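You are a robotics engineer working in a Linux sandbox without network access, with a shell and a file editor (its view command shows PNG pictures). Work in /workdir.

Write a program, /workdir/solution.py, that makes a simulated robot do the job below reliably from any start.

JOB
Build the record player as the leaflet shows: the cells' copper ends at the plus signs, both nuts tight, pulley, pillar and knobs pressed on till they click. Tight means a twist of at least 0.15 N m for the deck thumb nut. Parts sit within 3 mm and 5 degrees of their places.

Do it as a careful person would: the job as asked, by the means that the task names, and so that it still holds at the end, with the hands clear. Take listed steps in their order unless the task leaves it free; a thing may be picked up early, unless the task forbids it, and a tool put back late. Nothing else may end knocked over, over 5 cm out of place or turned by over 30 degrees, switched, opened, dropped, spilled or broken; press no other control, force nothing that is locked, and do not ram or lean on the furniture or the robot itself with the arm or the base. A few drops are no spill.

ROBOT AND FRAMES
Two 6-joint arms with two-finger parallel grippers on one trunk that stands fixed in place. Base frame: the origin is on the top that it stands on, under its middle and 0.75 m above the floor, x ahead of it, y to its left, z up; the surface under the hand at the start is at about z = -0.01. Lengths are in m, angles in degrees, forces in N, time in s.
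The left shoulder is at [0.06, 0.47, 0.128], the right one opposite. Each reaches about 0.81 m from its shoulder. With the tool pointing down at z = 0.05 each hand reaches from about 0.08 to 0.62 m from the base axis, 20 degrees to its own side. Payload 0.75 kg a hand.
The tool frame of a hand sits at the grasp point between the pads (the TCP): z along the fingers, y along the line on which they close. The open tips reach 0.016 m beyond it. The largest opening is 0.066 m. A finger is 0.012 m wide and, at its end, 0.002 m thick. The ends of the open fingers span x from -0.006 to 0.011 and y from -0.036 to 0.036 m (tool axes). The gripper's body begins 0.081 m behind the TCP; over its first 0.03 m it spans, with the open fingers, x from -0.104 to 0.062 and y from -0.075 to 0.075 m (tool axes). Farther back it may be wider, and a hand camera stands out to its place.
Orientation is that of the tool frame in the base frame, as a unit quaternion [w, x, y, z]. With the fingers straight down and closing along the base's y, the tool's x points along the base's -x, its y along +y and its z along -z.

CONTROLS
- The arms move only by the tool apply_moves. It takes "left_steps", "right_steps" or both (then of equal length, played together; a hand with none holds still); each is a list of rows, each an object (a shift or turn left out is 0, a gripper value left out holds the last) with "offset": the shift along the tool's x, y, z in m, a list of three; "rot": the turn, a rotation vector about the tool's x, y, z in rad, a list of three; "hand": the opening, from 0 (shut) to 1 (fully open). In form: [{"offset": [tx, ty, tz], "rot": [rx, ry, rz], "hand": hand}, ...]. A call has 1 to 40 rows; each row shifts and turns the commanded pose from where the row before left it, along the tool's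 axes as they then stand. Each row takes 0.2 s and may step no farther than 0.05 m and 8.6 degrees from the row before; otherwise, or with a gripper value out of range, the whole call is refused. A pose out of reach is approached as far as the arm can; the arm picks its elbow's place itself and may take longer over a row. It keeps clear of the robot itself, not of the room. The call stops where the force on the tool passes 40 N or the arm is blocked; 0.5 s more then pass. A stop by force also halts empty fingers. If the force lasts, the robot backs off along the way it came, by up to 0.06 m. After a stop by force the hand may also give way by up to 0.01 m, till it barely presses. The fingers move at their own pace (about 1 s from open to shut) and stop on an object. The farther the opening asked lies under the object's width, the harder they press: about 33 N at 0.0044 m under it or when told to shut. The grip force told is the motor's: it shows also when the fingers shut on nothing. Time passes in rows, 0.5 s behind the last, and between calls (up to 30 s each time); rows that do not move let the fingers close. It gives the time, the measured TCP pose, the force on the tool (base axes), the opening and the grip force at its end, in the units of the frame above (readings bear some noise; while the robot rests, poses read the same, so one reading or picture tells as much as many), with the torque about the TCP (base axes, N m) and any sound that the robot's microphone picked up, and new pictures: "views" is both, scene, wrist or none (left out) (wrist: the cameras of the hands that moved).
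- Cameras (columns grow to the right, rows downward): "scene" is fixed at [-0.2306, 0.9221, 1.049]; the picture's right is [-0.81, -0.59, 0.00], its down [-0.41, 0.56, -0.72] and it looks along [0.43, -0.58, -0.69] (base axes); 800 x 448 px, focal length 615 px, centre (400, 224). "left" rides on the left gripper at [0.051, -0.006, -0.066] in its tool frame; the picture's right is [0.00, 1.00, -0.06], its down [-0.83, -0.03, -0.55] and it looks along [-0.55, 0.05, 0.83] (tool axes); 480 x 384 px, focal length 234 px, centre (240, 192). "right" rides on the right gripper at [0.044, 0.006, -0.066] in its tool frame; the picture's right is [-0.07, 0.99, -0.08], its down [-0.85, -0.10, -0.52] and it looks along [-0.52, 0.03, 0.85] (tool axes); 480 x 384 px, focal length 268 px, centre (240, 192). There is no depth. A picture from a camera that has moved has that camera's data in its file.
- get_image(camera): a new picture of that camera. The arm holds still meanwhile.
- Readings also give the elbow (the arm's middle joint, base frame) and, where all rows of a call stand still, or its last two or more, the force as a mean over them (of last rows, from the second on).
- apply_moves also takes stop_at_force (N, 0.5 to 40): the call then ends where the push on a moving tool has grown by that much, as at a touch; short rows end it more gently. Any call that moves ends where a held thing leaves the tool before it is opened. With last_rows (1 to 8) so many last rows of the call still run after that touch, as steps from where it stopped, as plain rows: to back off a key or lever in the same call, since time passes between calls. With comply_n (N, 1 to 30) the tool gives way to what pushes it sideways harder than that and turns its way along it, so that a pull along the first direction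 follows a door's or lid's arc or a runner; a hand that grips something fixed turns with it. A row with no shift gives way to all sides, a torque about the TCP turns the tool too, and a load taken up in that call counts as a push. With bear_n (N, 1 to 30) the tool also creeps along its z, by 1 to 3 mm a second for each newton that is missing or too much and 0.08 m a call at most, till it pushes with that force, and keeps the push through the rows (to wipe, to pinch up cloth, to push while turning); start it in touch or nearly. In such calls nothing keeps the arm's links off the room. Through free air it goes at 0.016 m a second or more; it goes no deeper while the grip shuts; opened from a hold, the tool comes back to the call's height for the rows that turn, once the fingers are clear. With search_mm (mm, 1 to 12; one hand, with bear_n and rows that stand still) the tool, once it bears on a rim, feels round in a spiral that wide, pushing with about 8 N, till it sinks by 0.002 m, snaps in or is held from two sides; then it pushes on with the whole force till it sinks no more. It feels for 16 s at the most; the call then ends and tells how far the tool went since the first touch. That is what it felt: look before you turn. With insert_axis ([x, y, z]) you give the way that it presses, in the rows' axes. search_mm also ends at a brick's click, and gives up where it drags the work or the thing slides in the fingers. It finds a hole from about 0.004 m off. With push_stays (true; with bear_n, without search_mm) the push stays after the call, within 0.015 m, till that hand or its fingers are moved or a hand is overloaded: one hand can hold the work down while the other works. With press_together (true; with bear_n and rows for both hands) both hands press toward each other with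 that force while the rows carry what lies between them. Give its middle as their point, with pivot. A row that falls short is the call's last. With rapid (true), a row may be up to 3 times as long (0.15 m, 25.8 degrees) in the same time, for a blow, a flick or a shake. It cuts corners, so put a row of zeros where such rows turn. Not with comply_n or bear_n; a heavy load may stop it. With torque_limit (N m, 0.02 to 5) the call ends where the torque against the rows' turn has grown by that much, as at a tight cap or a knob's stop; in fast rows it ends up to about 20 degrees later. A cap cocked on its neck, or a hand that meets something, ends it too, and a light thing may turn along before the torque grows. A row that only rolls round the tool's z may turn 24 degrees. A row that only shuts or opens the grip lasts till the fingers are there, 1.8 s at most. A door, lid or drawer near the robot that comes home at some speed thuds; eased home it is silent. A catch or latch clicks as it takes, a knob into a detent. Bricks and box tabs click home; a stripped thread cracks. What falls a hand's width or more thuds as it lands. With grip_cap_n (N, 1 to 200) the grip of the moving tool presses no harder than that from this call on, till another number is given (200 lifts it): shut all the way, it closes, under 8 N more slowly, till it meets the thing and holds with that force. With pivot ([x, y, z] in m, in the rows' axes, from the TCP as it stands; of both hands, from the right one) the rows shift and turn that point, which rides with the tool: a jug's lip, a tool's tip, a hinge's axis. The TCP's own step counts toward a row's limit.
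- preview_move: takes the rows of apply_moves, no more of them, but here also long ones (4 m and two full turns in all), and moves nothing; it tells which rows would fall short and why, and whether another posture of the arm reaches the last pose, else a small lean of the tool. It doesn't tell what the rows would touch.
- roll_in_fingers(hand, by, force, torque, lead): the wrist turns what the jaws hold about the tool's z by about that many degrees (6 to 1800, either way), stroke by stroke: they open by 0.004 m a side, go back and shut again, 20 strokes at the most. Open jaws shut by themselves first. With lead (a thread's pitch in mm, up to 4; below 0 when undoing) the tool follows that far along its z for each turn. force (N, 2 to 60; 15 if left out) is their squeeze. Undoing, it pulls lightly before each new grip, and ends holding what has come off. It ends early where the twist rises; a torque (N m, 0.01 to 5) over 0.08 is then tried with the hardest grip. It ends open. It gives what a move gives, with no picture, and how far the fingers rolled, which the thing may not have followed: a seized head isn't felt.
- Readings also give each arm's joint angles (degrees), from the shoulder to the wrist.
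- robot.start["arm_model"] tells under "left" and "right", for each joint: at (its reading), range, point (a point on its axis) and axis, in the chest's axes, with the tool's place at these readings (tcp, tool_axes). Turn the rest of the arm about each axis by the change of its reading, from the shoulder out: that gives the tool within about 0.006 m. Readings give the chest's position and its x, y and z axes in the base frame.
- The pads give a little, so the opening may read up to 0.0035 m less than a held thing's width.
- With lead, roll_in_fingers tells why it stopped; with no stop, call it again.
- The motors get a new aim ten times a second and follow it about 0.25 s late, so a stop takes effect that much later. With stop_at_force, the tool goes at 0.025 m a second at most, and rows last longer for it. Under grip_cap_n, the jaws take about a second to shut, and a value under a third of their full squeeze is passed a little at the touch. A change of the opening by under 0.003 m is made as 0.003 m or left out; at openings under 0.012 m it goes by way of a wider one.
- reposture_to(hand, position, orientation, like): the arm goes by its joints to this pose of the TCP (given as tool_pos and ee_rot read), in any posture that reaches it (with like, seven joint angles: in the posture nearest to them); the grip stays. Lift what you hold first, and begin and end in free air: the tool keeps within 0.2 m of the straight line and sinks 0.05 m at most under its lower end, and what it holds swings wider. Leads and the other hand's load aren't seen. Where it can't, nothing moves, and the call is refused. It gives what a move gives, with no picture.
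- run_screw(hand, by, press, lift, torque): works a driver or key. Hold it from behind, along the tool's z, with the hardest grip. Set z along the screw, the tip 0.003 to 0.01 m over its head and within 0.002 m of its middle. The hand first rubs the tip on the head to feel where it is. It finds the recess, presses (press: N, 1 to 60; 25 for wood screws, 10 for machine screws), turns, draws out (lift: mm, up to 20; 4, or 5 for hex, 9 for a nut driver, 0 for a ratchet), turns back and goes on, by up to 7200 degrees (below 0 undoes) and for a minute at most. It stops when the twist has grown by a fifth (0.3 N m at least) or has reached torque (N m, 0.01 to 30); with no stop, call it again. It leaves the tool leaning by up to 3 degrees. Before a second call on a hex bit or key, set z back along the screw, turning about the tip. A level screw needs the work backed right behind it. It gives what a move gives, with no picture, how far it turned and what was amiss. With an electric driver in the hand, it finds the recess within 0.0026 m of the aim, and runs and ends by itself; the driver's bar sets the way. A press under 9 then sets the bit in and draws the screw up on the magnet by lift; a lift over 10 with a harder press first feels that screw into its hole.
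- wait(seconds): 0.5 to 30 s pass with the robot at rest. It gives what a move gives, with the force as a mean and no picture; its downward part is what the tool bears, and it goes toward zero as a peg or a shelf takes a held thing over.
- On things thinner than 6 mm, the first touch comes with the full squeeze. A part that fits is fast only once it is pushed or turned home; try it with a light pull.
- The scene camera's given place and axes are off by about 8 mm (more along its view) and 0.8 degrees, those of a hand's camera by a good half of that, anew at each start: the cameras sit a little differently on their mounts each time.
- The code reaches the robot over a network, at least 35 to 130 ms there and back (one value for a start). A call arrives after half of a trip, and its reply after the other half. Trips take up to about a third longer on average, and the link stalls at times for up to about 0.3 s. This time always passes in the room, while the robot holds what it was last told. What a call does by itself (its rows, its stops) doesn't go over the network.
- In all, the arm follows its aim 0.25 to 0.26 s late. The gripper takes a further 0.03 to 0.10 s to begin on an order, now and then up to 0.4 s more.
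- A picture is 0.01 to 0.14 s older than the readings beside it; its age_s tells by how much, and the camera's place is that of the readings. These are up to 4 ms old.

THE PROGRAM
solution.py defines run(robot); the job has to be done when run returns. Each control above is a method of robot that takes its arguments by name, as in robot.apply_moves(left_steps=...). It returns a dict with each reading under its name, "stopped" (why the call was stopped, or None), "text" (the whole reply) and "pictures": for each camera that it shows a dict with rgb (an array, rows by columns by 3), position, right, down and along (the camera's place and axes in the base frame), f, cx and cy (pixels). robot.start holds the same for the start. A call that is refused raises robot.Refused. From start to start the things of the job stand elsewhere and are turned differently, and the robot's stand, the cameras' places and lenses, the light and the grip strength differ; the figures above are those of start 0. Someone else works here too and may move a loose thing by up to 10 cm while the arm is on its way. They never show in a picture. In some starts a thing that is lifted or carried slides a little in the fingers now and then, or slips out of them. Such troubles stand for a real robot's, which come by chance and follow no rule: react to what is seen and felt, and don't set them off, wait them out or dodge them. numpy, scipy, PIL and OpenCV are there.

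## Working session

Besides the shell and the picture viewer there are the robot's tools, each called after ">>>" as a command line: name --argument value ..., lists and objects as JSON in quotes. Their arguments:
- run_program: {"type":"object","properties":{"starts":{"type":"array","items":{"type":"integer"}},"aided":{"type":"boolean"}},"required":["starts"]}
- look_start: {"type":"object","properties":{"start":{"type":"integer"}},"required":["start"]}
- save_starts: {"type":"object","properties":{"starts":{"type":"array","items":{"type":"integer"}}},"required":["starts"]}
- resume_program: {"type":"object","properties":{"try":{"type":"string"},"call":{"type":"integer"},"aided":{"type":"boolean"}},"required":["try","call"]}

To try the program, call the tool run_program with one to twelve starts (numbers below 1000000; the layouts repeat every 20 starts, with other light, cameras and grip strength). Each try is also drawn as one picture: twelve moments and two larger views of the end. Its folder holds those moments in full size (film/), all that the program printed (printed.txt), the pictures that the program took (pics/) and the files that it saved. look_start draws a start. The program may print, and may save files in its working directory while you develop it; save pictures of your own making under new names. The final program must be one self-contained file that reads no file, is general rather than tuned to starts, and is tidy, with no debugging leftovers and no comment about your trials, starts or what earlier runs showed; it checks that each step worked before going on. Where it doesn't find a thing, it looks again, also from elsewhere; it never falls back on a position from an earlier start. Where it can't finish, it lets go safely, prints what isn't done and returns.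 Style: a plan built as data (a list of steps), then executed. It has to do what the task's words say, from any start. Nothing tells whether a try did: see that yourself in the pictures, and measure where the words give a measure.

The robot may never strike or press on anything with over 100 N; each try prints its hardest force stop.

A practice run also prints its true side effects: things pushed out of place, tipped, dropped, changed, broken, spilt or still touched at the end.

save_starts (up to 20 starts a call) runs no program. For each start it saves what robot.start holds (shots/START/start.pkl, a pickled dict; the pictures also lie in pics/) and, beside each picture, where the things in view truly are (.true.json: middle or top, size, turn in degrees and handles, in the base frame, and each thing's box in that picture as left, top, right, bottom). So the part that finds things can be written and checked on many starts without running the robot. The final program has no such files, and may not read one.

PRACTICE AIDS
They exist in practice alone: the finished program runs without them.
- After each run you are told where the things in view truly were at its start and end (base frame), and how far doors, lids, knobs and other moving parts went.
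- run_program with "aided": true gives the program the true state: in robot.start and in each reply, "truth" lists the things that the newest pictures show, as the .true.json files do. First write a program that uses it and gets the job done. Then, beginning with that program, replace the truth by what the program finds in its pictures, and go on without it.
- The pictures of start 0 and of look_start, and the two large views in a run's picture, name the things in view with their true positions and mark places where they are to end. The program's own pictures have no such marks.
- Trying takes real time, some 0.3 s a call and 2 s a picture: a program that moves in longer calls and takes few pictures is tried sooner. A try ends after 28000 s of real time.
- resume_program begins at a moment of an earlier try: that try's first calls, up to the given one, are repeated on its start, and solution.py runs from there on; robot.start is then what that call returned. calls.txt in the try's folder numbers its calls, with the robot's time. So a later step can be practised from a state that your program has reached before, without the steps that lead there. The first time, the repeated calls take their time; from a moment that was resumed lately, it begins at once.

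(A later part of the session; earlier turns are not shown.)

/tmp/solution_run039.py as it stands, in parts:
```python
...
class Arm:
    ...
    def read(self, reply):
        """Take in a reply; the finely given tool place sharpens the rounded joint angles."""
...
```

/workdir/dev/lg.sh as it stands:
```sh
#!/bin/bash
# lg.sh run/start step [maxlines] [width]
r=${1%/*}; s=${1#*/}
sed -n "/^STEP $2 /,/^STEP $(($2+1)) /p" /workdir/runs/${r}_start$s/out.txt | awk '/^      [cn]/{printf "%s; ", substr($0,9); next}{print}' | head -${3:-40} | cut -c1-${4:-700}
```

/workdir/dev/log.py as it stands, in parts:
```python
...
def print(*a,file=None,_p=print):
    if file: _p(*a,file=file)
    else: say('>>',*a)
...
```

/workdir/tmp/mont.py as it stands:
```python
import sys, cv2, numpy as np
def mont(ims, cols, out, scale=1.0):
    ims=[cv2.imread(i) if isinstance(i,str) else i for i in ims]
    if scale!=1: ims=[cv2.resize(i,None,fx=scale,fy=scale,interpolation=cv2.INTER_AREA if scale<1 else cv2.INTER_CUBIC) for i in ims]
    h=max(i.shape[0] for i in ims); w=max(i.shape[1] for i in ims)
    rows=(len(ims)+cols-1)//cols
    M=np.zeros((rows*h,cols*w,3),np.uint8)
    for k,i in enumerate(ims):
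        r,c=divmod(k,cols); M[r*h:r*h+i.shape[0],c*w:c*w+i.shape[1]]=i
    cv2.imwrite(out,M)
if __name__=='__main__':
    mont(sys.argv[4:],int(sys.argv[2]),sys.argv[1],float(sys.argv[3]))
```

```bash
cd /workdir && bash dev/lg.sh 040/123 8 200 150 | tail -110
```

```text
STEP 8 pulley pressed on call 834 t 1295.6 real 2585
  measure pulley  0.74 moved [0.1 0.3 -0.1] tilt 0 pic 127
    follow [0.1 0.1 0.1] 0.25 pic 128
  picked right lean 14 off [0.2 0.0 -0.1] w 12.1/13.4 32N
    grip moved [-0.0 -0.1 -0.0] [-0.1 0.0 -0.0] pic 129
    sight deck 0.72 [0.2 0.1 0.6]
    grip moved [0.0 -0.1 0.0] [-0.1 -0.1 -0.0] pic 130
    sight deck 0.73 [-0.1 0.2 -0.3]
[0.2 0.5 3.8] 0 1; [0.6 0.1 0.9] 0 1; [1.3 1.1 -0.8] 0 8; [2.4 2.2 -0.9] 0 -1; [2.3 2.3 -0.9] +2 4; [2.5 2.5 -0.9] +2 5; [2.5 2.5 -1.0] +2 8; [0.4 -0.
[-0.5 -1.0 -6.8] 0 2; [0.2 0.4 -7.3] 0 6; [-0.7 -0.8 -7.7] +6 5; [-0.6 -0.5 -7.8] +5 11; [-0.4 -0.5 -7.9] +7 15; [-0.6 -0.9 -8.2] +7 21; [-1.3 -1.8 -1
[-1.6 -2.4 -14.0] 0 1;     sight deck 0.74 [-0.1 -0.2 0.1]
  measure pulley  0.71 moved [1.0 1.5 6.8] tilt 0 pic 132
  rise 0.8
  truth pulley [62.4 66.4 61.8] tilt 0 yaw 39.0 case [0.39, 0.033] -81.0
    follow [-0.1 -0.1 -0.0] 0.26 pic 133
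[0.2 -0.5 0.0] 0 2; [-0.2 -0.5 -0.1] +2 1; [-0.6 -0.9 -0.3] +2 2; [-0.8 -1.1 -0.2] +2 4; [-0.7 -1.0 -0.4] +4 5; [-1.2 -1.6 -0.3] +5 7; [-1.1 -1.6 -0.6
   TEXT stopped in row 3 (right hand): the force on the tool passed its limit at 40 N (the readings are from after the stop)
    sight deck 0.76 [-0.2 -0.1 -0.3]
  measure pulley  0.73 moved [-0.3 -0.3 0.4] tilt 0 pic 135
  rise 1.5
  truth pulley [62.3 65.4 61.8] tilt 0 yaw 39.0 case [0.39, 0.032] -81.0
    follow [-0.2 -0.2 -0.0] 0.19 pic 136
[-0.6 -0.1 -0.6] 0 -0; [-0.9 -0.4 -0.7] +2 2; [-2.1 -1.9 -0.6] +2 -1; [-2.2 -2.2 -0.8] +2 2; [-1.9 -2.1 -1.1] +2 5; [-2.2 -2.9 -1.1] +5 4; [-2.6 -3.2 
    sight deck 0.75 [0.4 0.0 0.4]
  measure pulley  0.70 moved [0.3 -0.1 -0.5] tilt 0 pic 138
  rise 0.6
  truth pulley [62.3 65.4 61.8] tilt 0 yaw 43.0 case [0.39, 0.032] -81.0
    follow [-0.4 0.5 -0.1] 0.21 pic 139
[-0.2 -0.2 -0.2] 0 2; [-1.2 -1.4 -0.1] +2 0; [-1.4 -1.8 0.1] +2 -0; [-1.4 -1.7 0.2] +2 1; [-1.0 -1.7 -0.4] +2 8; [-2.1 -3.6 -0.5] +7 5; [-1.7 -2.9 -1.
    sight deck 0.74 [-0.3 0.0 -0.1]
  measure pulley  0.72 moved [0.1 -0.5 0.6] tilt 0 pic 141
  rise 1.2
  truth pulley [62.3 65.4 61.8] tilt 0 yaw 42.0 case [0.39, 0.032] -81.0
>> Done: pulley pressed on
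STEP 9 first knob pressed on call 959 t 1478.5 real 3035
```

```bash
cd /workdir && for f in $(grep -l "heard.*pop" runs/03[3-9]_*/out.txt runs/04*/out.txt); do echo "== $f"; awk '/^STEP 14/{p=1} p' $f | grep -v "^      c\|sight\|grip moved\|follow\|truth" | cut -c1-110 | head -50; done
```

```text
== runs/033_start63/out.txt
STEP 14 counterweight on the tone arm call 1026 t 1626.5 real 3149
  measure counterweight  0.59 moved [0.0 0.4 -0.1] tilt 0 pic 170
  picked left lean 45 off [-0.6 0.0 -0.3] w 15.9/17.2 33N
  IN pecks 4 at [-16.0 -1.0 -0.3] lean 50
   TEXT heard: pop
  measure counterweight  0.60 moved [0.6 -2.4 -2.2] tilt 89 pic 175
  rise 1.2
  measure deck FAILED 0.41 moved [0.0 0.0 0.0] tilt 0 pic 177
  find_again deck True moved [-0.3 0.5 -0.1] pic 181
  measure deck FAILED 0.41 moved [0.0 0.0 0.0] tilt 0 pic 183
  find_again deck True moved [0.0 0.1 0.1] pic 187
  measure deck FAILED 0.42 moved [0.0 0.0 0.0] tilt 0 pic 189
  find_again deck True moved [0.0 -0.0 0.0] pic 193
>> Gave up: the deck cannot be made out. Not done: counterweight on the tone arm; tone arm still in its rest
END 1127 t 1844.3 cpu 209
== runs/033_start71/out.txt
STEP 14 counterweight on the tone arm call 1111 t 1616.7 real 3171
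  measure counterweight  0.57 moved [-0.4 -0.1 -0.0] tilt 90 pic 165
  picked left lean 11 off [-0.0 0.1 -0.8] w 15.4/17.6 33N
  put down at [223.8 15.6 11.4] tilt 90
  measure counterweight  0.65 moved [-0.1 -0.2 0.6] tilt 90 pic 169
  picked right lean 8 off [1.1 0.0 2.5] w 15.3/17.6 33N
  NOT IN pecks 8 at [-0.4 2.3 -6.0] lean 14
  IN pecks 4 at [-15.6 6.7 -10.1] lean 14
   TEXT heard: pop
  measure counterweight  0.27 moved [6.1 -2.3 -5.3] tilt 90 pic 175
>> counterweight on the tone arm: the counterweight is not where it was; looking again
  measure deck  0.48 moved [0.8 0.0 0.4] tilt 0 pic 178
  measure counterweight  0.66 moved [-0.5 4.2 -0.3] tilt 90 pic 180
  picked right lean 13 off [0.6 -0.1 -0.3] w 16.0/17.6 33N
  IN pecks 1 at [-15.5 0.8 -0.2] lean 14
  measure counterweight  0.48 moved [-4.7 -3.2 -9.3] tilt 93 pic 185
>> counterweight on the tone arm: the counterweight is not where it was; looking again
  measure deck  0.49 moved [0.3 -0.6 0.3] tilt 0 pic 188
  find_again counterweight True moved [2.0 3.2 -8.0] pic 192
  measure counterweight  0.43 moved [0.3 -0.0 0.6] tilt 90 pic 194
   TEXT heard: snap
>> counterweight on the tone arm: the fingers missed the counterweight; looking again
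  measure deck  0.48 moved [0.3 -0.3 0.2] tilt 0 pic 197
  measure counterweight FAILED 0.10 moved [0.0 0.0 0.0] tilt 90 pic 199
  find_again counterweight True moved [-0.7 -17.5 -1.0] pic 203
  measure counterweight  0.80 moved [-0.2 -0.2 0.5] tilt 90 pic 205
  picked right lean 22 off [1.2 0.1 -0.2] w 16.4/17.6 34N
  IN pecks 2 at [-8.2 -3.0 -0.3] lean 13
  measure counterweight  0.74 moved [4.2 2.7 -14.6] tilt 90 pic 210
  picked right lean 17 off [1.4 0.1 -1.4] w 16.0/17.6 33N
  IN pecks 1 at [-17.2 2.4 -1.8] lean 18
  measure counterweight  0.27 moved [6.5 7.2 -5.8] tilt 90 pic 215
>> counterweight on the tone arm: the counterweight is not where it was; looking again
  measure deck  0.48 moved [0.4 -0.0 0.1] tilt 0 pic 218
  find_again counterweight True moved [3.7 8.0 -9.4] pic 222
  measure counterweight  0.61 moved [-0.3 0.3 -0.6] tilt 90 pic 224
  picked right lean 25 off [-0.4 -0.0 0.0] w 16.4/17.6 33N
  IN pecks 1 at [-18.9 2.9 -2.1] lean 19
  measure counterweight  0.71 moved [-0.3 1.8 -15.1] tilt 90 pic 229
  picked right lean 17 off [-0.5 0.0 0.1] w 15.8/17.6 33N
  IN pecks 1 at [-18.4 1.2 0.9] lean 18
  measure counterweight FAILED 0.20 moved [0.0 0.0 0.0] tilt 89 pic 234
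  find_again counterweight True moved [1.5 17.3 -18.4] pic 238
  measure counterweight  0.69 moved [-0.2 -0.5 0.3] tilt 90 pic 240
  picked right lean 25 off [0.1 -0.0 -1.1] w 16.4/17.6 32N
  IN pecks 1 at [-16.3 2.2 -1.9] lean 18
  measure counterweight  0.75 moved [2.0 5.5 -14.8] tilt 90 pic 245
  picked right lean 17 off [-0.4 -0.0 1.0] w 15.5/17.6 33N
  IN pecks 1 at [-15.8 2.0 -0.2] lean 18
  measure counterweight  0.69 moved [0.3 2.2 -16.5] tilt 90 pic 250
== runs/033_start79/out.txt
STEP 14 counterweight on the tone arm call 1520 t 2158.3 real 4486
  measure counterweight  0.65 moved [0.0 -3.0 -0.3] tilt 90 pic 177
  picked left lean 0 off [1.3 -0.1 0.5] w 15.3/17.8 33N
  put down at [234.8 -10.6 14.0] tilt 90
  measure counterweight  0.60 moved [1.4 -0.5 -2.4] tilt 90 pic 181
  picked right lean 8 off [0.4 -0.0 0.5] w 15.3/17.8 33N
   TEXT heard: pop
  IN pecks 1 at [-17.7 2.6 2.7] lean 13
  measure counterweight  0.50 moved [0.1 -0.5 -0.7] tilt 91 pic 186
  rise 1.5
  measure deck  0.49 moved [0.2 0.8 -0.2] tilt 0 pic 188
   TEXT heard: snap
  bore 37.0 click went 1.6 left 5.3 F 25
>> Done: counterweight on the tone arm
STEP 15 tone arm still in its rest call 1603 t 2332.9 real 4727
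  measure tone arm  0.42 moved [-0.1 -0.5 0.7] tilt 1 pic 191
  rise -0.2
>> Done: tone arm still in its rest
END 1608 t 2354.0 cpu 206
== runs/036_start97/out.txt
== runs/038_start106/out.txt
STEP 14 counterweight on the tone arm call 1142 t 1818.1 real 3912
  measure counterweight  0.50 moved [0.2 -0.6 0.2] tilt 90 pic 170
  picked right lean 14 off [-1.3 0.0 -0.5] w 16.0/17.0 33N
   TEXT heard: pop
  NOT IN pecks 8 at [-4.0 -3.2 3.2] lean 15
  NOT IN pecks 8 at [-3.3 -3.8 2.5] lean 15
  NOT IN pecks 8 at [-4.2 -0.1 1.5] lean 15
>> counterweight on the tone arm: the counterweight did not find its seat; looking again
  put down at [159.2 -85.8 8.8] tilt 90
  measure deck  0.63 moved [-1.1 -0.4 0.9] tilt 0 pic 178
STEP 13 tone arm on the pillar and in its rest call 1414 t 2161.9 real 4651
  measure tone arm  0.47 moved [0.2 0.9 0.4] tilt 1 pic 180
  measure deck  0.62 moved [-0.4 -0.4 0.5] tilt 0 pic 182
   TEXT heard: snap
  bore 37.0 click went 2.1 left 3.6 F 27
  measure tone arm  0.60 moved [0.7 -0.2 -0.3] tilt 1 pic 185
  rise 0.1
  measure counterweight  0.51 moved [3.6 -0.4 -0.9] tilt 90 pic 187
  picked right lean 14 off [0.3 -0.0 0.1] w 14.8/17.0 33N
   TEXT heard: pop
  NOT IN pecks 8 at [-4.0 -2.2 1.6] lean 15
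  NOT IN pecks 8 at [-4.2 -0.7 1.7] lean 15
  NOT IN pecks 8 at [-4.0 -2.7 0.0] lean 15
>> counterweight on the tone arm: the counterweight did not find its seat; looking again
  put down at [163.7 -85.8 8.2] tilt 90
  measure deck  0.63 moved [-0.7 -0.1 1.1] tilt 0 pic 195
STEP 13 tone arm on the pillar and in its rest call 1719 t 2574.3 real 5514
  measure tone arm  0.48 moved [0.1 1.0 0.4] tilt 1 pic 197
  measure deck  0.63 moved [-0.1 -0.5 0.1] tilt 0 pic 199
   TEXT heard: snap
  bore 37.0 click went 4.0 left 3.2 F 22
  measure tone arm  0.60 moved [0.5 -0.3 -0.5] tilt 1 pic 202
  rise 0.1
  find_again counterweight True moved [0.9 0.8 -1.4] pic 206
  measure counterweight  0.50 moved [-0.1 -0.4 0.9] tilt 90 pic 208
  picked right lean 14 off [-0.2 -0.0 -0.3] w 14.8/17.0 33N
  IN pecks 1 at [-9.7 -1.5 0.3] lean 15
STEP 13 tone arm on the pillar and in its rest call 1782 t 2699.8 real 5711
  measure tone arm  0.55 moved [0.6 0.1 -0.2] tilt 1 pic 213
  rise 0.1
  measure counterweight  0.65 moved [0.8 0.6 -0.8] tilt 89 pic 215
  rise 0.2
>> Done: counterweight on the tone arm
END 1791 t 2726.3 cpu 341
```

```bash
cd /workdir && for f in runs/03[3-8]_*/out.txt runs/04*/out.txt; do echo -n "$(echo $f | cut -c6-17): "; awk '/^STEP 14/{p=1} p' $f | grep "IN pecks\|picked\|put down\|pop\|>> coun\|rise" | sed -e 's/at \[.*\] lean/L/; s/picked \(.\)[a-z]* lean \([0-9]*\).*/pick-\1\2/; s/put down.*tilt/down/; s/.*TEXT heard.*pop.*/POP/; s/>> counterweight on the tone arm: //; s/; looking again//; s/pecks //' | tr -s ' ' | tr '\n' ',' | cut -c1-230; echo; done
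```

```text
033_start61/:  pick-l0, down 90, pick-r0, IN 1 L 2, rise 0.8, rise 0.4,

033_start63/:  pick-l45, IN 4 L 50,POP, rise 1.2,

033_start64/:  pick-r4, IN 2 L 12, rise 0.9, rise -0.4,

033_start69/:  pick-r0, IN 1 L 2, rise 0.9, rise 1.1,

033_start71/:  pick-l11, down 90, pick-r8, NOT IN 8 L 14, IN 4 L 14,POP,the counterweight is not where it was, pick-r13, IN 1 L 14,the counterweight is not where it was,the fingers missed the counterweight, pick-r22, IN 2 L 13, pick-r17, IN 1 L

033_start75/:  pick-r14, IN 1 L 15, rise 1.5, rise -0.0,

033_start76/:  pick-r4, IN 2 L 5, rise 0.7, rise 0.0,

033_start77/:  pick-r14, IN 2 L 15, rise 4.1, pick-r14, rise 2.4, pick-r15, rise 2.2, pick-r14, rise 2.0, pick-r14, rise -0.0, rise -0.7,

033_start78/:  pick-l1, down 90, pick-l0, IN 3 L 1, rise -0.4, rise -0.5,

033_start79/:  pick-l0, down 90, pick-r8,POP, IN 1 L 13, rise 1.5, rise -0.2,

034_start60/: 
034_start62/:  pick-r8, IN 1 L 14, rise 0.5, rise 0.7,

034_start65/:  pick-r14, IN 2 L 16, rise -0.0, rise -0.1,

034_start66/: 
034_start67/:  pick-r29, IN 2 L 32, rise 0.0, rise 1.9, pick-r30, rise -0.2, rise 0.8,

034_start68/:  pick-r8, IN 1 L 10, rise 0.0, rise -0.2,

034_start70/:  pick-r14, IN 1 L 18, rise 0.4, rise 0.0,

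034_start72/:  pick-r8, IN 1 L 9, rise -0.1, rise 0.3,

034_start73/:  pick-r8, IN 1 L 14, rise 0.0, rise 0.6,

034_start74/:  pick-r8, IN 1 L 6, rise 0.1, rise 0.0,

035_start80/:  pick-l29, IN 1 L 36, rise -0.2, rise 0.5,

035_start81/:  pick-l4, down 90, pick-r4,stopped in row 7 (right hand): the held thing left the tool; the commanded pose is now the measured one, pick-r0, IN 1 L 2, rise 0.7, rise 0.1,

035_start82/:  pick-r8, IN 1 L 14, rise -1.0, rise 1.9, pick-r14, rise -1.2, rise 1.2,

035_start83/:  pick-l45, IN 1 L 50, rise 0.4, rise 2.4, pick-r14, rise -0.3, rise -0.1,

035_start84/:  pick-r4, IN 1 L 12, rise 0.3, rise 0.0,

035_start85/:  pick-r14, IN 1 L 14, rise 0.2, rise 0.2,

035_start87/:  pick-r29,stopped in row 6 (right hand): the held thing left the tool; the commanded pose is now the measured one, pick-r29, IN 1 L 32, rise -0.4, rise 0.2,

035_start88/:  pick-r8, IN 1 L 9, rise 0.2, rise 0.0,

035_start89/:  pick-r0, IN 1 L 3, rise 0.2, rise 2.5, pick-r1, rise 0.1, rise 1.1,

036_start90/:  pick-r14, IN 1 L 19, rise 0.2, rise 0.7,

036_start91/:  pick-l10, down 90, pick-r8, IN 4 L 14, rise -0.2, rise 1.4,

036_start92/:  pick-r8, IN 2 L 9, rise -0.1, rise 0.2,

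036_start93/:  pick-r8, IN 1 L 9, rise 0.1, rise -0.1,

036_start94/:  pick-r11, IN 1 L 3, rise -0.0, rise 0.4,

036_start95/:  pick-r14, IN 2 L 15, rise -0.0, rise 0.2,

036_start96/:  pick-r4, IN 1 L 5, rise 0.2, rise 0.4,

036_start97/: 
036_start98/:  pick-l1, down 90, pick-l0, IN 3 L 1, rise -0.5, rise 3.3, pick-l0, rise -0.1, rise 2.3, pick-l0, rise -0.2, rise 0.2,

036_start99/:  pick-l0, down 90, pick-r8, IN 1 L 14, rise -0.3, rise 0.4,

037_start110:  pick-r14, IN 2 L 18, rise 1.0, rise 1.4,

037_start111:  pick-l11, down 90, pick-r8, IN 1 L 14, rise -0.3, rise 0.2,

037_start112:  pick-r8, IN 1 L 10, rise 0.0, rise 0.7,

037_start113:  pick-r8, IN 1 L 9, rise -0.1, rise 0.3,

037_start114:  pick-r8, IN 2 L 6, rise -0.2, rise -0.2,

037_start115:  pick-r8, IN 2 L 14, rise 0.2, rise 0.2,

037_start116:  pick-r4, IN 2 L 6, rise 0.3, rise 0.6,

037_start117:  pick-r14, IN 1 L 15, rise 0.0, rise 0.3,

037_start118: 
037_start119:  pick-l0, down 90, pick-r8, IN 1 L 14, rise 0.3, rise 0.1,

038_start100:  pick-l29, IN 1 L 35, rise 0.1, rise 0.4,

038_start101:  pick-l0, down 90, pick-r0, IN 1 L 2, rise 0.6, rise 0.5,

038_start102:  pick-r8, IN 2 L 14, rise -0.3, rise 1.3,

038_start103:  pick-l0, down 0, pick-r45, IN 1 L 46, rise 0.2, rise 0.6,

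038_start104:  pick-r4, IN 3 L 11, rise -0.0, rise 2.0, pick-r14, rise -0.5, rise 1.7,

038_start105:  pick-r14, IN 1 L 16, rise 0.2, rise 0.5,

038_start106:  pick-r14,POP, NOT IN 8 L 15, NOT IN 8 L 15, NOT IN 8 L 15,the counterweight did not find its seat, down 90, rise 0.1, pick-r14,POP, NOT IN 8 L 15, NOT IN 8 L 15, NOT IN 8 L 15,the counterweight did not find its seat, down 90, ris

038_start107:  pick-r21, IN 1 L 24, rise -0.7, rise 0.7,

038_start109:  pick-r0, IN 1 L 1, rise 0.1, rise 0.5,

038_start138:  pick-l22, IN 1 L 6, rise -0.7, rise 0.9,

040_start123:  pick-l0, down 0, pick-r45, IN 1 L 47, rise -0.1, rise 0.1,

040_start143:  pick-l0, down 0, pick-r45, IN 1 L 47, rise 0.2, rise -0.0,
```

```bash
cd /workdir && awk '/^STEP 14/{p=1} p' runs/038_start106/out.txt | cut -c1-90 | head -60 | tr -s ' ' | tr '\n' ';'; echo; cat dev/relive.py; cat dev/core.py; cat dev/t_mock.py | head -60
```

```text
STEP 14 counterweight on the tone arm call 1142 t 1818.1 real 3912; measure counterweight 0.50 moved [0.2 -0.6 0.2] tilt 90 pic 170; follow [-0.2 -0.3 0.3] 0.19 pic 171; picked right lean 14 off [-1.3 0.0 -0.5] w 16.0/17.0 33N; grip moved [0.2 -0.0 0.0] [0.0 0.3 0.0] pic 172; sight deck 0.95 [0.6 -0.1 -1.2]; sight tone arm 0.57 [-0.5 -0.4 -0.0]; grip moved [-0.0 0.0 -0.1] [0.0 -0.2 0.0] pic 173; sight deck 0.70 [-0.1 0.2 0.4]; sight tone arm 0.47 [0.2 0.1 -0.1]; c [4.7 1.1 1.1] 0 -3; c [7.4 0.9 0.9] 0 -3; c [4.4 1.1 -0.8] 0 1; c [1.1 0.6 -0.8] 0 1; c [-1.0 -0.2 -1.0] 0 -0; c [-1.2 -0.2 -0.7] 0 -1; TEXT heard: pop; c [-3.1 -1.4 -0.4] 0 0; c [-3.9 -2.6 0.3] 0 -0; c [-2.5 -1.3 1.4] 0 -1; c [-0.9 -0.4 1.5] 0 -2; c [1.5 0.8 0.9] 0 -2; c [5.0 0.3 1.4] 0 -3; c [6.7 1.1 2.1] 0 -2; c [4.8 0.3 -0.2] 0 1; c [1.7 0.3 -0.5] 0 1; c [-0.6 -0.5 -0.3] 0 -0; c [-2.7 -0.5 -0.1] 0 0; c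 [-3.5 -1.5 0.6] 0 0; c [-4.2 -2.7 1.4] 0 -3; c [-4.9 -3.4 2.2] 0 0; c [-2.9 -0.5 1.7] 0 -3; c [-0.3 0.2 2.7] 0 -1; c [2.0 -0.1 2.6] 0 -2; c [3.8 0.1 2.2] 0 -3; c [6.3 1.0 2.1] 0 -2; c [3.4 1.4 -0.1] 0 2; c [1.8 0.1 -0.5] 0 1; c [-1.5 -0.4 -0.6] 0 -1; c [-2.7 -2.0 0.3] 0 -2; c [-2.8 -2.1 0.4] 0 -0; c [-3.7 -3.3 1.5] 0 0; c [-1.7 -0.4 2.5] 0 -3; c [0.3 -0.0 2.4] 0 -1; c [3.8 0.1 2.8] 0 -1; c [6.6 1.0 3.1] 0 -2; c [3.1 0.3 0.5] 0 -1; c [0.4 1.2 0.3] 0 1; c [-2.1 0.8 0.6] 0 1; c [-2.7 -0.4 1.5] 0 -0; c [-3.8 -1.4 2.3] 0 -0; c [-3.9 -2.0 2.8] 0 -1; c [-2.0 -1.0 2.1] 0 -1; c [2.3 0.7 3.0] 0 2; c [3.1 -0.0 2.8] 0 -3; c [6.6 0.3 2.7] 0 -2; c [4.4 0.1 0.4] 0 0; c [1.5 0.6 0.2] 0 1; c [-0.6 -0.6 0.6] 0 1; c [-2.9 -1.7 0.5] 0 -2;
exec(open('/workdir/dev/core.py').read()); exec(open('/workdir/dev/harness.py').read())
import functools
@functools.cache
def recs(r): return records(f'/workdir/runs/{r.split("/")[0]}_start{r.split("/")[1]}/views.pkl')
def relive(r,pics):
    S=records(f'/workdir/runs/{r.split("/")[0]}_start{r.split("/")[1]}/states.pkl'); R=recs(r); rb=FakeRobot(int(r.split('/')[1])%20); A=[Arm(rb,h) for h in HANDS]
    s=[x for x in S if PLAN[min(x['step'],14)].what[:9]==R[pics[-1]]['tag'][:9]][0]; d=dict(S[0],**s); d['parts']=R[pics[-1]]['parts']; sc=restore(A,d); V=[]
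    for n in pics:
        v=as_view(R[n]); v.arm=A[HANDS.index(R[n]['hand'])]; v.tool=R[n]['tool']; V.append(v)
    return sc,V,A
def part_of(sc,name,v): return min((p for p in sc.parts if p.kind.name.startswith(name)),key=lambda p:norm(p.middle-apply(v.tool,(0,0,.06))))
def surveyed(r):
    sc,_,A=relive(r,(next(n for n,R in enumerate(recs(r)) if R['tag']),)); V=[]
    for R in recs(r)[:36]:
        v=as_view(R); v.arm=a=A[HANDS.index(R['hand'])]; v.tool=a.tool_at(R['joints']); v.pose=v.tool@a.mount; V.append(v)
    return sc,V,A
import glob,sys,pickle,json,time,os
sys.path[:0]=['/workdir/tmp']
from mont import mont
for f in sorted(glob.glob('/workdir/src/*.py')): exec(compile(open(f).read(),f,'exec'),globals())
np.set_printoptions(precision=2,suppress=True,linewidth=200)
def truth(st):
    seen={}
    for c in ['scene','left','right']:
        for t in json.load(open(f'/workdir/shots/{st%20}/pics/000_{c}.true.json'))['things']: seen[(t['name'],tuple(t['centre']))]=t
    return list(seen.values())
def overlay(view,items,size=None,k=2,flip=True,pad=1.25,others=(),dots=True):
    pts=[]
    for sh,T in items:
        i,p,n,w=visible_outline(view,sh,T,others); pts.append(view.project(apply(T,p)))
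    H,W=view.rgb.shape[:2]
    if size and len(pts[0]):
        lo,hi=pts[0].min(0),pts[0].max(0); c=(lo+hi)/2; k=size/((hi-lo).max()*pad+6); out=(size,size)
    elif size: c=np.array([W-1,H-1])/2; k=size/W; out=(size,size)
    else: c=np.array([W-1,H-1])/2; out=(int(W*k),int(H*k))
    s=-k if flip else k; o=(np.array(out)-1)/2-s*c
    src=view.rgb[...,::-1].copy(); src[...,0]=np.where(view.free>0,src[...,0],src[...,0]//2+60)
    im=cv2.warpAffine(src,np.array([[s,0,o[0]],[0,s,o[1]]]),out,flags=cv2.INTER_CUBIC)
    for P,col in zip(pts if dots else [],itertools.cycle([(0,255,0),(255,0,255),(255,255,0),(0,128,255)])):
        for u in P*s+o: cv2.circle(im,tuple((u*16).astype(int)),14,col,-1,cv2.LINE_AA,4)
    return im
class FakeRobot:
    def preview_move(s,**k): return dict(text="")
    def __init__(s,st): s.start=pickle.load(open(f'/workdir/shots/{st}/start.pkl','rb'))
def load_survey(st):
    rb=FakeRobot(st); arms={h:Arm(rb,h) for h in HANDS}; views=[]
    f=sorted(glob.glob(f'/workdir/runs/*_start{st}/survey.pkl'))[-1]
    for h,q,o,p,t in pickle.load(open(f,'rb')):
        a=arms[h]; a.joints,a.opening=q,o
        v=HandView(a,p); v.given=pose(p['position'],np.transpose([p['right'],p['down'],p['along']])); views.append(v)
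    return rb,arms,views
def load_cal(st):
    rb,arms,views=load_survey(st); c,pts=pickle.load(open(f'/workdir/tmp/cal{st}.pkl','rb'))
    for h in HANDS: arms[h].zero_error,arms[h].mount=c[h]
    for v in views: v.place()
    return rb,arms,views,pts
def ortho(views,z,step=.0015,x=(.68,0),y=(.56,-.56),far=.45):
    g=np.stack(np.meshgrid(np.arange(*x,-step),np.arange(*y,-step),[z],indexing='ij'),-1)[:,:,0].astype(np.float32); S=[]
    for v in views:
        u=v.project(g); im=sample(v.rgb,u).astype(np.float16); im[(lookup(v.free,u)==0)|(norm(g-v.pose[:3,3])>far)]=np.nan; S.append(im)
    S=np.sort(np.array(S),0); n=np.isfinite(S).sum(0)
    return np.nan_to_num(np.take_along_axis(S,(n//2)[None],0)[0]).astype(np.uint8)[...,::-1].copy()
NAMES={'record player case':CASE,'deck plate':DECK,'turntable motor':MOTOR,'small loudspeaker':SPEAKER,'baby cell':CELL,'idler wheel':IDLER,'turntable platter':PLATTER,'tone arm':TONE_ARM,'counterweight':WEIGHT,'deck thumb nut':NUT,'motor pulley':PULLEY,'tone arm pillar':PILLAR,'push-on control cap':KNOB}
def truth_map(T,case):
    c=[t for t in T if t['name']=='record player case'][0]
    return case@inverse(pose(np.r_[c['centre'][:2],c['foot_top_z'][0]],turn(EZ*c['yaw']*DEG)))
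def records(f):
    out=[]
    with open(f,'rb') as h:
        while True:
            try: out.append(pickle.load(h))
            except EOFError: return out
def as_view(r):
    v=View(r['rgb'],r['f'],(240,192),r['pose']); v.free=r['free']; return v
KN={k.name:k for k in KINDS+(CASE,DECK)}
def misfits(views,plates):
    out=[]
    for v in views:
        o=[]
        for th in plates:
            i,p,n,w=visible_outline(v,th.shape,th.pose,[x for x in plates[:2] if x is not th],5)
            if len(p)>8:
                off,cl=find_edges(v,v.project(apply(th.pose,p)),n,5); o.append((n,off,cl*w))
        x=np.zeros(2)
        if o:
            n,off,w=(np.concatenate(c) for c in zip(*o))
            for k in range(6):
                W=w/(1+((off-n@x)/1)**2)**2; x=np.linalg.solve(n.T@(n*W[:,None])+np.eye(2)*.3,n.T@(W*off))
        out.append(norm(x))
    return np.array(out)
exec(open('/workdir/dev/core.py').read()); exec(open('/workdir/dev/harness.py').read())
def send(s,aims,opening=None,rest=0,**k):
    if len(aims): s.aim=np.array(aims[-1]); s.joints=s.aim+s.sag(s.aim)
    if opening is not None: s.opening=opening or 0.06
    s.torque=np.array([0,0,.5]) if len(aims)==1 and not k else s.torque
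Arm.send=send; Arm.confirm_aim=lambda s:0; Arm.picture=lambda s:None; Arm.shut_on=lambda s,w:setattr(s,'opening',w) or True
Scene.note_clutter=lambda *a:0; Handler.follow_up=lambda *a:0; Handler.check_grip=lambda *a:0; Scene.sight=lambda *a,**k:True; Scene.measure=lambda *a:True
_t=Builder.tamp
def tamp(s,st,p): _t(s,st,p); return True
Builder.tamp=tamp
_p=Builder.press
def press(s,arm,st):
    p=arm.held; r=_p(s,arm,st); p.pose=shifted(s.seats(st,p)[0],(0 if st.fit is LOOSE else .005)*EZ); return r
Builder.press=press; Scene.sight_boss=lambda *a:None
st=int(sys.argv[1]); b=Builder(FakeRobot(st)); b.scene=restore(b.arms,pickle.load(open(f'/workdir/tmp/scene{st}.pkl','rb')))
for s in PLAN[:6]+PLAN[7:]: t=time.time(); b.carry_out(s); print(s.what,'%.0f'%(time.time()-t),end='; ')
b.arms[0].pops.append(b.arms[1].tool[:3,3]); b.press_popped()
```

```bash
cd /workdir && cat > dev/runups.py <<'E'
import re,glob,sys
for f in sorted(sum((glob.glob(f'/workdir/runs/{r}_start*/out.txt') for r in sys.argv[1:]),[])):
    t=open(f).read()
    if 'STEP 14' not in t: continue
    t=t[t.index('STEP 14'):]; m=re.search(r'IN pecks',t); t=t[:m.start()]
    import numpy as np
    P=np.array([[float(x) for x in m] for m in re.findall(r'\n\s+c \[(\S+) (\S+) (\S+)\]',t)])
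    d=P[1,:2]-P[-1,:2]; d/=np.hypot(*d); a=P[:,:2]@d; s=P[:,:2]@[-d[1],d[0]]
    ups=[];cur=None
    for i in range(1,len(a)):
        if a[i-1]>5.3 and a[i]<5.3 and a[i]<a[i-1]: cur=[];ups.append(cur)
        if cur is not None:
            if a[i]>a[i-1]+.6: cur=None
            else: cur.append(i)
    print(f[14:26].replace('_start','/'),' | '.join('(%.1f %.1f) '%(s[u[1]],P[u[1],2])+' '.join('%.1f'%a[i] for i in u[1:]) for u in ups[:4] if len(u)>1))
E
python3 dev/runups.py 035 036 037 038 040
```

```text
035/80/ 
035/81/ (-0.4 -0.4) -0.4 -3.2 -5.9 -7.9 -10.0
035/82/ (0.2 -0.5) 1.0 -1.4 -4.0 -6.6 -7.6 -10.0
035/83/ (-1.0 -1.7) 1.5 -0.4 -2.2 -6.7 -9.1 -11.5
035/84/ (-0.3 0.4) 3.1 0.6 -1.1 -3.2 -5.0 -7.2 -9.5
035/85/ (-0.2 -0.0) 2.0 0.6 -2.7 -4.8 -7.2 -11.0
035/87/ 
035/88/ (0.2 0.1) 1.3 -0.9 -3.7 -5.7 -7.8 -10.2
035/89/ (-0.5 -0.8) 2.1 -0.3 -3.0 -5.8 -7.1 -10.1
036/90/ (-0.9 -0.5) 1.2 -1.0 -2.5 -6.4 -9.2 -10.1
036/91/ (-0.1 -0.1) 1.0 -0.8 -1.0 -1.1
036/92/ (-0.9 -0.3) 2.6 -0.4 -0.7 -0.7 | (0.8 -0.5) 1.9 -0.5 -2.5 -4.8 -7.0 -9.3
036/93/ (-0.3 0.1) 3.1 1.3 -1.5 -3.2 -5.2 -7.5 -9.6
036/94/ (0.7 -0.1) 0.7 -2.1 -5.3 -7.3 -9.6 -11.1
036/95/ (-1.2 -0.3) 2.7 0.5 -1.2 -1.4 | (-0.6 0.2) 2.1 -0.9 -3.2 -5.2 -7.4 -10.0
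036/96/ (-1.2 -0.7) 1.8 -0.1 -3.2 -5.3 -7.8 -10.9
036/98/ (-0.1 -0.1) 2.6 0.4 0.2 0.0 -0.5 | (-0.2 -0.4) 2.1 0.8 0.7 | (1.0 0.1) 3.1 1.5 -1.3 -3.5 -5.6 -6.7 -10.4
036/99/ (-0.3 0.1) 2.5 1.1 -2.1 -4.3 -7.1 -10.2
037/110 (-1.2 -1.4) 1.3 -1.1 -1.7 -2.1 | (-0.4 -0.0) 1.8 0.3 -3.5 -5.5 -8.0 -11.0
037/111 (0.1 1.3) 2.1 0.1 -3.4 -5.7 -7.8 -10.3
037/112 (0.1 1.2) 1.9 -0.4 -2.3 -6.3 -7.8 -10.0
037/113 (-0.1 -1.1) 1.3 -1.4 -2.5 -5.7 -8.2 -11.2
037/114 (-1.4 -1.0) 1.3 -0.0 -0.0 -0.2 | (0.4 0.4) 1.7 -0.3 -4.8 -6.0 -8.3 -10.1
037/115 (-0.1 0.5) 1.3 0.0 -0.6 -0.8 | (-0.2 -0.0) 2.6 0.7 -1.6 -4.3 -7.0 -10.5
037/116 (0.2 0.5) 1.2 -0.7 -0.8 -0.9 | (0.3 0.3) 2.1 0.5 -1.5 -4.8 -7.9 -10.6
037/117 (-0.6 -2.0) 3.1 1.7 -0.5 -3.5 -5.1 -7.0 -10.3
037/119 (0.1 -0.8) 1.7 0.0 -2.8 -6.0 -8.7 -11.1
038/100 
038/101 (-0.2 -0.1) 1.3 -0.6 -3.2 -5.2 -7.5 -9.5
038/102 (-1.7 -0.3) 0.5 -0.7 -2.2 -2.3 | (0.4 -0.6) 2.9 1.0 -1.0 -2.2 -4.9 -6.5 -8.4
038/103 (1.3 -0.9) 1.3 -1.1 -3.1 -5.0 -7.4 -10.9
038/104 (-1.2 -0.9) 2.8 1.4 -0.5 -1.8 -2.0 | (-0.8 -0.5) 2.8 1.6 -1.0 -1.6 -1.9 | (0.4 0.1) 2.1 0.1 -1.7 -1.8 -7.0 -9.6
038/105 (-0.6 0.1) 2.3 0.2 -1.8 -5.2 -8.2 -10.8
038/106 (0.2 -0.8) 1.2 -1.0 -1.2 -3.4 -4.5 | (-0.3 -0.5) 1.7 -0.7 -2.7 -3.8 -4.9 -5.8 | (-0.5 -0.5) 1.7 -1.5 -3.2 -3.3 -4.6 | (1.0 0.3) 0.8 -1.7 -2.7 -4.0 -4.3
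038/107 (-0.0 0.7) 2.3 0.1 -2.5 -4.8 -7.2 -10.8
038/109 (0.6 -0.2) 1.9 -0.3 -3.0 -5.2 -6.8 -10.0
038/138 (-0.1 0.4) 3.1 0.5 -0.3 -3.6 -5.2 -7.7 -9.7
040/123 
040/143 
```

```bash
cd /workdir && cat src/58_scene.py && grep -n "def resting" -A8 src/*.py | head -40 && grep -n "class Thing" -A40 src/10_shape.py
```

```text
# ---------------------------------------------------------------------------
# The scene: what is known of the workplace
# ---------------------------------------------------------------------------

CROSS = np.c_[SQUARE, np.zeros(4)]
LEAST_SCORE = 0.27
STAYING_BONUS = 0.07    # a weaker match will do where a loose part was seen before
OUTLINES = {CASE: (137, 97, RIM), DECK: (140, 100, 0), BOARD: (*BOARD_HALF, 0)}     # half sizes and height


def find_plate(kind, views, heights, scales):
    """The case, deck or board by its outline, and its scale; where its height is in doubt it may also lie tilted."""
    *half, top = OUTLINES[kind]
    tilt, widest = (0.15, (30, 20, 14, 10, 6)) if len(heights) > 1 else (0.01, (10, 6))
    outlines = [outline for height in heights for outline in rectangles(views, height, half, scales, 2)]
    found = []
    for (outline, scale), yaw in itertools.product(outlines, (0, np.pi)):
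        where = outline @ pose(-top * scale * MM * EZ, turn(yaw * EZ))
        near = nearest_views(views, apply(where, kind.build(Shape(scale)).skin[:, :3]), 12)
        for reaches in (widest, (5, 3), (3, 2)):
            fit = fit_shape(kind.build(Shape(scale)), near, where, trusting(where, 0.01, (tilt, tilt, 0.05)), reaches,
                            slack=0.5 * MM)
            where, scale = fit.pose, scale * (1 + np.clip(fit.stretch, -0.03, 0.03) * (len(scales) > 1))
        found.append((fit.support, where, scale))
    support, where, scale = max(found, key=lambda option: option[0])
    if support < 0.33:
        raise Trouble(f"the {kind.name} was not found")
    return Thing(kind, kind.build(Shape(scale)), where), scale


def find_leaflet(points, case):
    """The leaflet's easel as a box behind the plane that holds most of the points above the case's height."""
    points = points[(points[:, 2] > case.pose[2, 3] + 0.07) & (norm(points - case.middle) < 0.5)]
    if len(points) < 50:
        raise Trouble("the leaflet was not found")
    a, b, c = points[np.random.default_rng(0).integers(len(points), size=(3, 400))]
    normals = unit(np.cross(b - a, c - a))
    on_plane = (abs(points @ normals.T - dot(normals, a)) < 4 * MM) & (norm(normals) > 0.5)
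    points = points[on_plane[:, on_plane.sum(0).argmax()]]
    normal = np.linalg.svd(points - points.mean(0), full_matrices=False)[2][2]
    normal *= np.sign(normal @ (case.middle - points[0]))
    across = unit(np.cross(EZ, normal))
    where = pose(points.mean(0), np.transpose([across, np.cross(normal, across), normal]))
    low, high = np.percentile(apply(inverse(where), points)[:, 0] / MM, (1, 99)) + (-40, 40)
    return Thing(None, Shape().solid(((low + high) / 2, 50, -100), ((high - low) / 2, 300, 100)), where)


def robot_body(arms):
    shape = Shape().solid((0, 0, 50), (52, 52, 60), is_round=True).solid((-15, 0, 400), (40, 40, 400), is_round=True)
    for x, y, _ in (arm.chain.shoulder / MM for arm in arms):
        shape.solid((x - 45, y, -10), (155, 109, 10)).solid((x - 125, y, 0), (60, 55, 60))
        shape.solid((x, y, 0), (105, 105, 11), is_round=True).solid((x, y, 120), (68, 68, 120), is_round=True)
    return Thing(None, shape, np.eye(4))


class Scene:
    """Built from a survey of the workplace, which also calibrates the arms."""

    def __init__(self, arms, views):
        calibration = Calibration(arms, views)
        calibration.on_features()
        self.case, scale = find_plate(CASE, views, (0.05,), (0.92, 0.96, 1.0, 1.04))
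        foot = self.case.pose[2, 3]
        self.deck = find_plate(DECK, views, (foot + 12 * MM,), (scale,))[0]
        self.board = find_plate(BOARD, views, (foot,), (scale,))[0]
        plates = self.case, self.deck, self.board
        for reach in (5, 3, 2, 2):
            scale *= 1 + calibration.on_things(plates, reach)
            for plate in plates:
                plate.shape = plate.kind.build(Shape(scale))
        self.unit = scale * MM
        self.shapes = {kind: kind.build(Shape(scale, max(2.0, kind.mark[3] / 20))) for kind in KINDS}
        self.table = self.board.pose[2, 3] - BOARD_THICKNESS * self.unit
        self.fixtures = [self.board, find_leaflet(calibration.points(), self.case), robot_body(arms)]
        self.parts, self.built = [self.case, self.deck], [self.case]
        points = (GRID + self.ground(GRID)[..., None] * EZ)[::3, ::3].reshape(-1, 3)
        self.palette = Palette(views, points[abs(points[:, 2] - self.board.pose[2, 3]) < MM], points)
        self.outlooks = {view.arm: view.seen_from(view.tool) for view in views}
        self.clutter = abs(level_edges(views, self.ground(GRID)))

    @property
    def plate(self):
        """What shows best where the player stands."""
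        return self.deck if self.deck in self.built else self.case

    def move(self, thing, where):
        """Give a thing a new pose; all that is built goes with its plate."""
        change = where @ np.linalg.inv(thing.pose)
        for part in self.built if thing is self.plate else [thing]:
            part.pose = change @ part.pose

    def ground(self, points):
        """The height of what lies under these points."""
        height = np.full(np.shape(points)[:-1], self.table)
        floors = (self.board, BOARD_HALF, 0), (self.case, (132, 92), FLOOR), (self.deck, (140, 100), 0)
        for thing, half, top in floors:
            inside = (abs(apply(inverse(thing.pose), points)[..., :2]) < np.multiply(half, self.unit)).all(-1)
            height = np.where(inside, np.maximum(height, thing.pose[2, 3] + top * self.unit), height)
        return height

    def note_clutter(self, views, cells):
        """Renew the map of edges on the ground, in those of the grid's cells that most of the views show."""
        ground = self.ground(GRID)
        shown = sum(view.shows(GRID + ground[..., None] * EZ) for view in views) >= 3
        self.clutter = np.where(cells & shown, abs(level_edges(views, ground)), self.clutter)

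    def floors(self, place, others):
        """The heights at which a part may rest at this place: on the ground, or on one of the large things."""
        floors = self.ground(place + CROSS * 8 * MM)
        below = place - np.outer(np.arange(0, 50, 2), MM * EZ)
        raised = any(other.kind in (CASE, DECK, PLATTER) and other.distance(below).min() < 0 for other in others)
        return np.r_[floors, floors.max() + raised * np.array([5, 10, 15]) * self.unit]

    def all_but(self, part):
        return [other for other in self.parts if other is not part]

    def around(self, point, *apart_from):
        """The things that may hide something at this point."""
        things = self.parts + [self.board] * bool(self.ground(point) == self.table)
        return [thing for thing in things if thing not in apart_from and thing.distance(point[None])[0] < 0.05]

    def candidate(self, kind, views, place):
        """The score of the best match for a part of this kind at about this place, and the part."""
        others, best = self.around(place), (0.0, None)
        clear = [view for view in views if not any(other.hides([place], view.pose[:3, 3])[0] for other in others)]
        near = nearest_views(clear, place + CROSS * kind.mark[3] * MM, 5)
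        for _ in range(2 * bool(near)):
            score, where = recognise(kind, self.shapes[kind], near, self.palette, place, self.floors(place, others),
                                     others)
            best = max(best, (score, Thing(kind, self.shapes[kind], where)), key=lambda option: option[0])
            before, place = place, apply(where, np.multiply(kind.mark[:3], self.unit))
            if score < 0.3 * LEAST_SCORE or norm((place - before)[:2]) < 0.4 * kind.mark[3] * MM:
                break
        return best

    def adopt(self, missing, views, places):
        """Add the best candidates at each kind's places to the parts, and strike them off the missing kinds."""
        options = []
        for kind in dict.fromkeys(missing):
            views[0].arm.keep_link()
            options += [self.candidate(kind, views, place) for place in places(kind)]
        for score, thing in sorted(options, key=lambda option: -option[0]):
            if score > LEAST_SCORE and thing.kind in missing and not any(map(thing.overlaps, self.parts)):
                missing.remove(thing.kind)
                self.parts.append(thing)

    def discover(self, wanted, views, near=(0, 0, 0), within=np.inf):
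        """Look for parts of the wanted kinds, by their colour and then wherever something lies; returns those found."""
        def vacant(margin, apart_from):
            gaps = [thing.distance(GRID + (ground[..., None] + 10 * MM) * EZ)
                    for thing in self.fixtures + self.parts if thing.kind is not apart_from]
            return (np.min(gaps, 0) > margin) & (norm((GRID - near)[..., :2]) < within)

        def by_colour(kind):
            count = 3 + 2 * sum(other.paint == kind.paint for other in wanted)
            return likely_places(kind, self.unit / MM, views, self.palette, ground, vacant(0, PLATTER), count)

        ground, missing, known = self.ground(GRID), list(wanted), len(self.parts)
        self.adopt(missing, views, by_colour)
        self.adopt(missing, views, lambda kind: odd_places(views, ground, vacant(14 * MM, BOARD), 7 + len(missing)))
        return self.parts[known:]

    def measure(self, part, views, expected=()):
        """Refine the pose of a part from close views; tells whether it is still there."""
        others = self.around(part.middle, part)
        if part.kind in OUTLINES:
            spin = np.radians([0.02, 0.02, 2] if part in self.built else 1.5)
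            starts = [part.pose, *expected] + [shifted(part.pose, shift) for shift in 10 * MM * CROSS]
            fit = max((fit_shape(part.shape, views, where, trusting(where, 3 * MM, spin), (12, 8, 5, 3, 2), others,
                                 0.5 * MM) for where in starts), key=lambda fit: fit.support)
            score, where = 0.65 * fit.support, fit.pose
        else:
            mark = apply(part.pose, np.multiply(part.kind.mark[:3], self.unit))
            score, where = recognise(part.kind, part.shape, views, self.palette, mark, self.floors(mark, others),
                                     others, [part.pose, *expected])
            if part.kind is KNOB:
                where = bore_at_foot(part.shape, views, where)
            if not expected and norm(apply(where, part.shape.middle) - part.middle) < 3 * MM:
                score += STAYING_BONUS
        if score > LEAST_SCORE:
            self.move(part, where)
        return score > LEAST_SCORE

    def sight(self, thing, views):
        """Correct the pose of something built, as one hand sees it from close by; tells whether it shows."""
        arm, (height, tilt) = views[0].arm, (1.5, 0.02) if thing is self.plate else (0.2, 0.2)
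        others = [other for other in self.around(arm.tool[:3, 3] - 0.03 * EZ) + self.built
                  if other not in (thing, arm.held)]
        if arm.held:
            others.append(Thing(None, arm.held.shape, views[0].tool @ arm.grip))
        trust = trusting(thing.pose, np.multiply((1.5, 1.5, height), MM), np.radians([tilt, tilt, 0.3]))
        fit = fit_shape(thing.shape, views, thing.pose, trust, (7, 5, 3, 2), set(others), 0.3 * MM * (len(views) > 1))
        if fit.support > 0.25:
            self.move(thing, fit.pose)
        return fit.support > 0.25

    def sight_boss(self, motor, view):
        """The motor has play in the deck's hole: it stands where its boss is brightest against the gap round it."""
        centred = self.deck.pose @ pose(np.multiply((*MOTOR_AXIS, FLOOR - DECK_TOP), self.unit))
        rim, gap = ((radius * about(2, SPINS)[:, :, 0] + BOSS_TOP * EZ) * self.unit for radius in (4.4, 5.5))
        held = Thing(None, view.arm.held.shape, view.tool @ view.arm.grip)
        shown = unhidden(view, motor.shape, centred, rim, True, [held])
        if len(shown) > 0.6 * len(rim):
            shifts = np.array([(x, y, 0) for x, y in itertools.product(range(-20, 21), repeat=2)]) * 0.1 * MM
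            light = np.log(view.rgb.mean(-1, dtype=np.float32) + 8)
            rim, gap = (sample(light, view.project(apply(centred, circle[shown] + shifts[:, None]))).sum(1)
                        for circle in (rim, gap))
            motor.pose = centred @ pose(shifts[np.argmax(rim - gap)])

    def find_again(self, part, views, near=(0, 0, 0), within=np.inf):
        """Give a part that has moved its new pose; tells whether the views show it."""
        known = self.parts
        self.parts = [other for other in known if other is not part]
        try:
            if part.kind in OUTLINES:
                tops = (RIM,) if part is self.case else (DECK_TOP,) if part in self.built else (12, 32, 55)
                heights = self.case.pose[2, 3] + np.multiply(tops, self.unit)
                found = find_plate(part.kind, views, heights, (self.unit / MM,))[:1]
            else:
                found = self.discover([part.kind], views, near, within)
        except Trouble:
            found = []
        self.parts = known
        if found:
            self.move(part, found[0].pose)
        return bool(found)

    def clearance(self, tools, spheres, things):
        """The least gap between spheres that ride with each tool pose and the fixtures or these things."""
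        centres = spheres[:, :3] @ np.swapaxes(tools[:, :3, :3], 1, 2) + tools[:, None, :3, 3]
        gap = centres[..., 2] - self.table
        for thing in self.fixtures + things:
            gap = np.minimum(gap, thing.distance(centres))
        return gap - spheres[:, 3]
src/55_find.py:153:def resting(shape, rotation, place):
src/55_find.py-154-    """The pose at which a shape so turned has its origin over the place and its lowest point level with it."""
src/55_find.py-155-    return pose(place - (shape.edges[:, :3] @ rotation[2]).min() * EZ, rotation)
src/55_find.py-156-
src/55_find.py-157-
src/55_find.py-158-def recognise(kind, shape, views, palette, place, floors, others=(), expected=()):
src/55_find.py-159-    """The best score and pose of a part whose mark is near this place; a part seen before has expected poses."""
src/55_find.py-160-    span = int(np.clip(kind.mark[3] / 3, 4, 12))
src/55_find.py-161-    steps = np.arange(-span, span + 1) * 1.8 * MM
--
src/60_plan.py:114:def resting_poses(scene, part):
src/60_plan.py-115-    """Poses in which the part may wait for a new grip."""
src/60_plan.py-116-    poses = []
src/60_plan.py-117-    for place, tilt in itertools.product(free_places(scene, part), part.kind.rests):
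src/60_plan.py-118-        for yaw in SPINS[:1] if part.kind.is_round and not tilt else SPINS[::4]:
src/60_plan.py-119-            rotation = about(2, yaw) @ about(1, tilt * DEG)
src/60_plan.py-120-            poses.append(resting(part.shape, rotation, place - rotation @ part.shape.middle * (1, 1, 0)))
src/60_plan.py-121-    return poses
src/60_plan.py-122-
```

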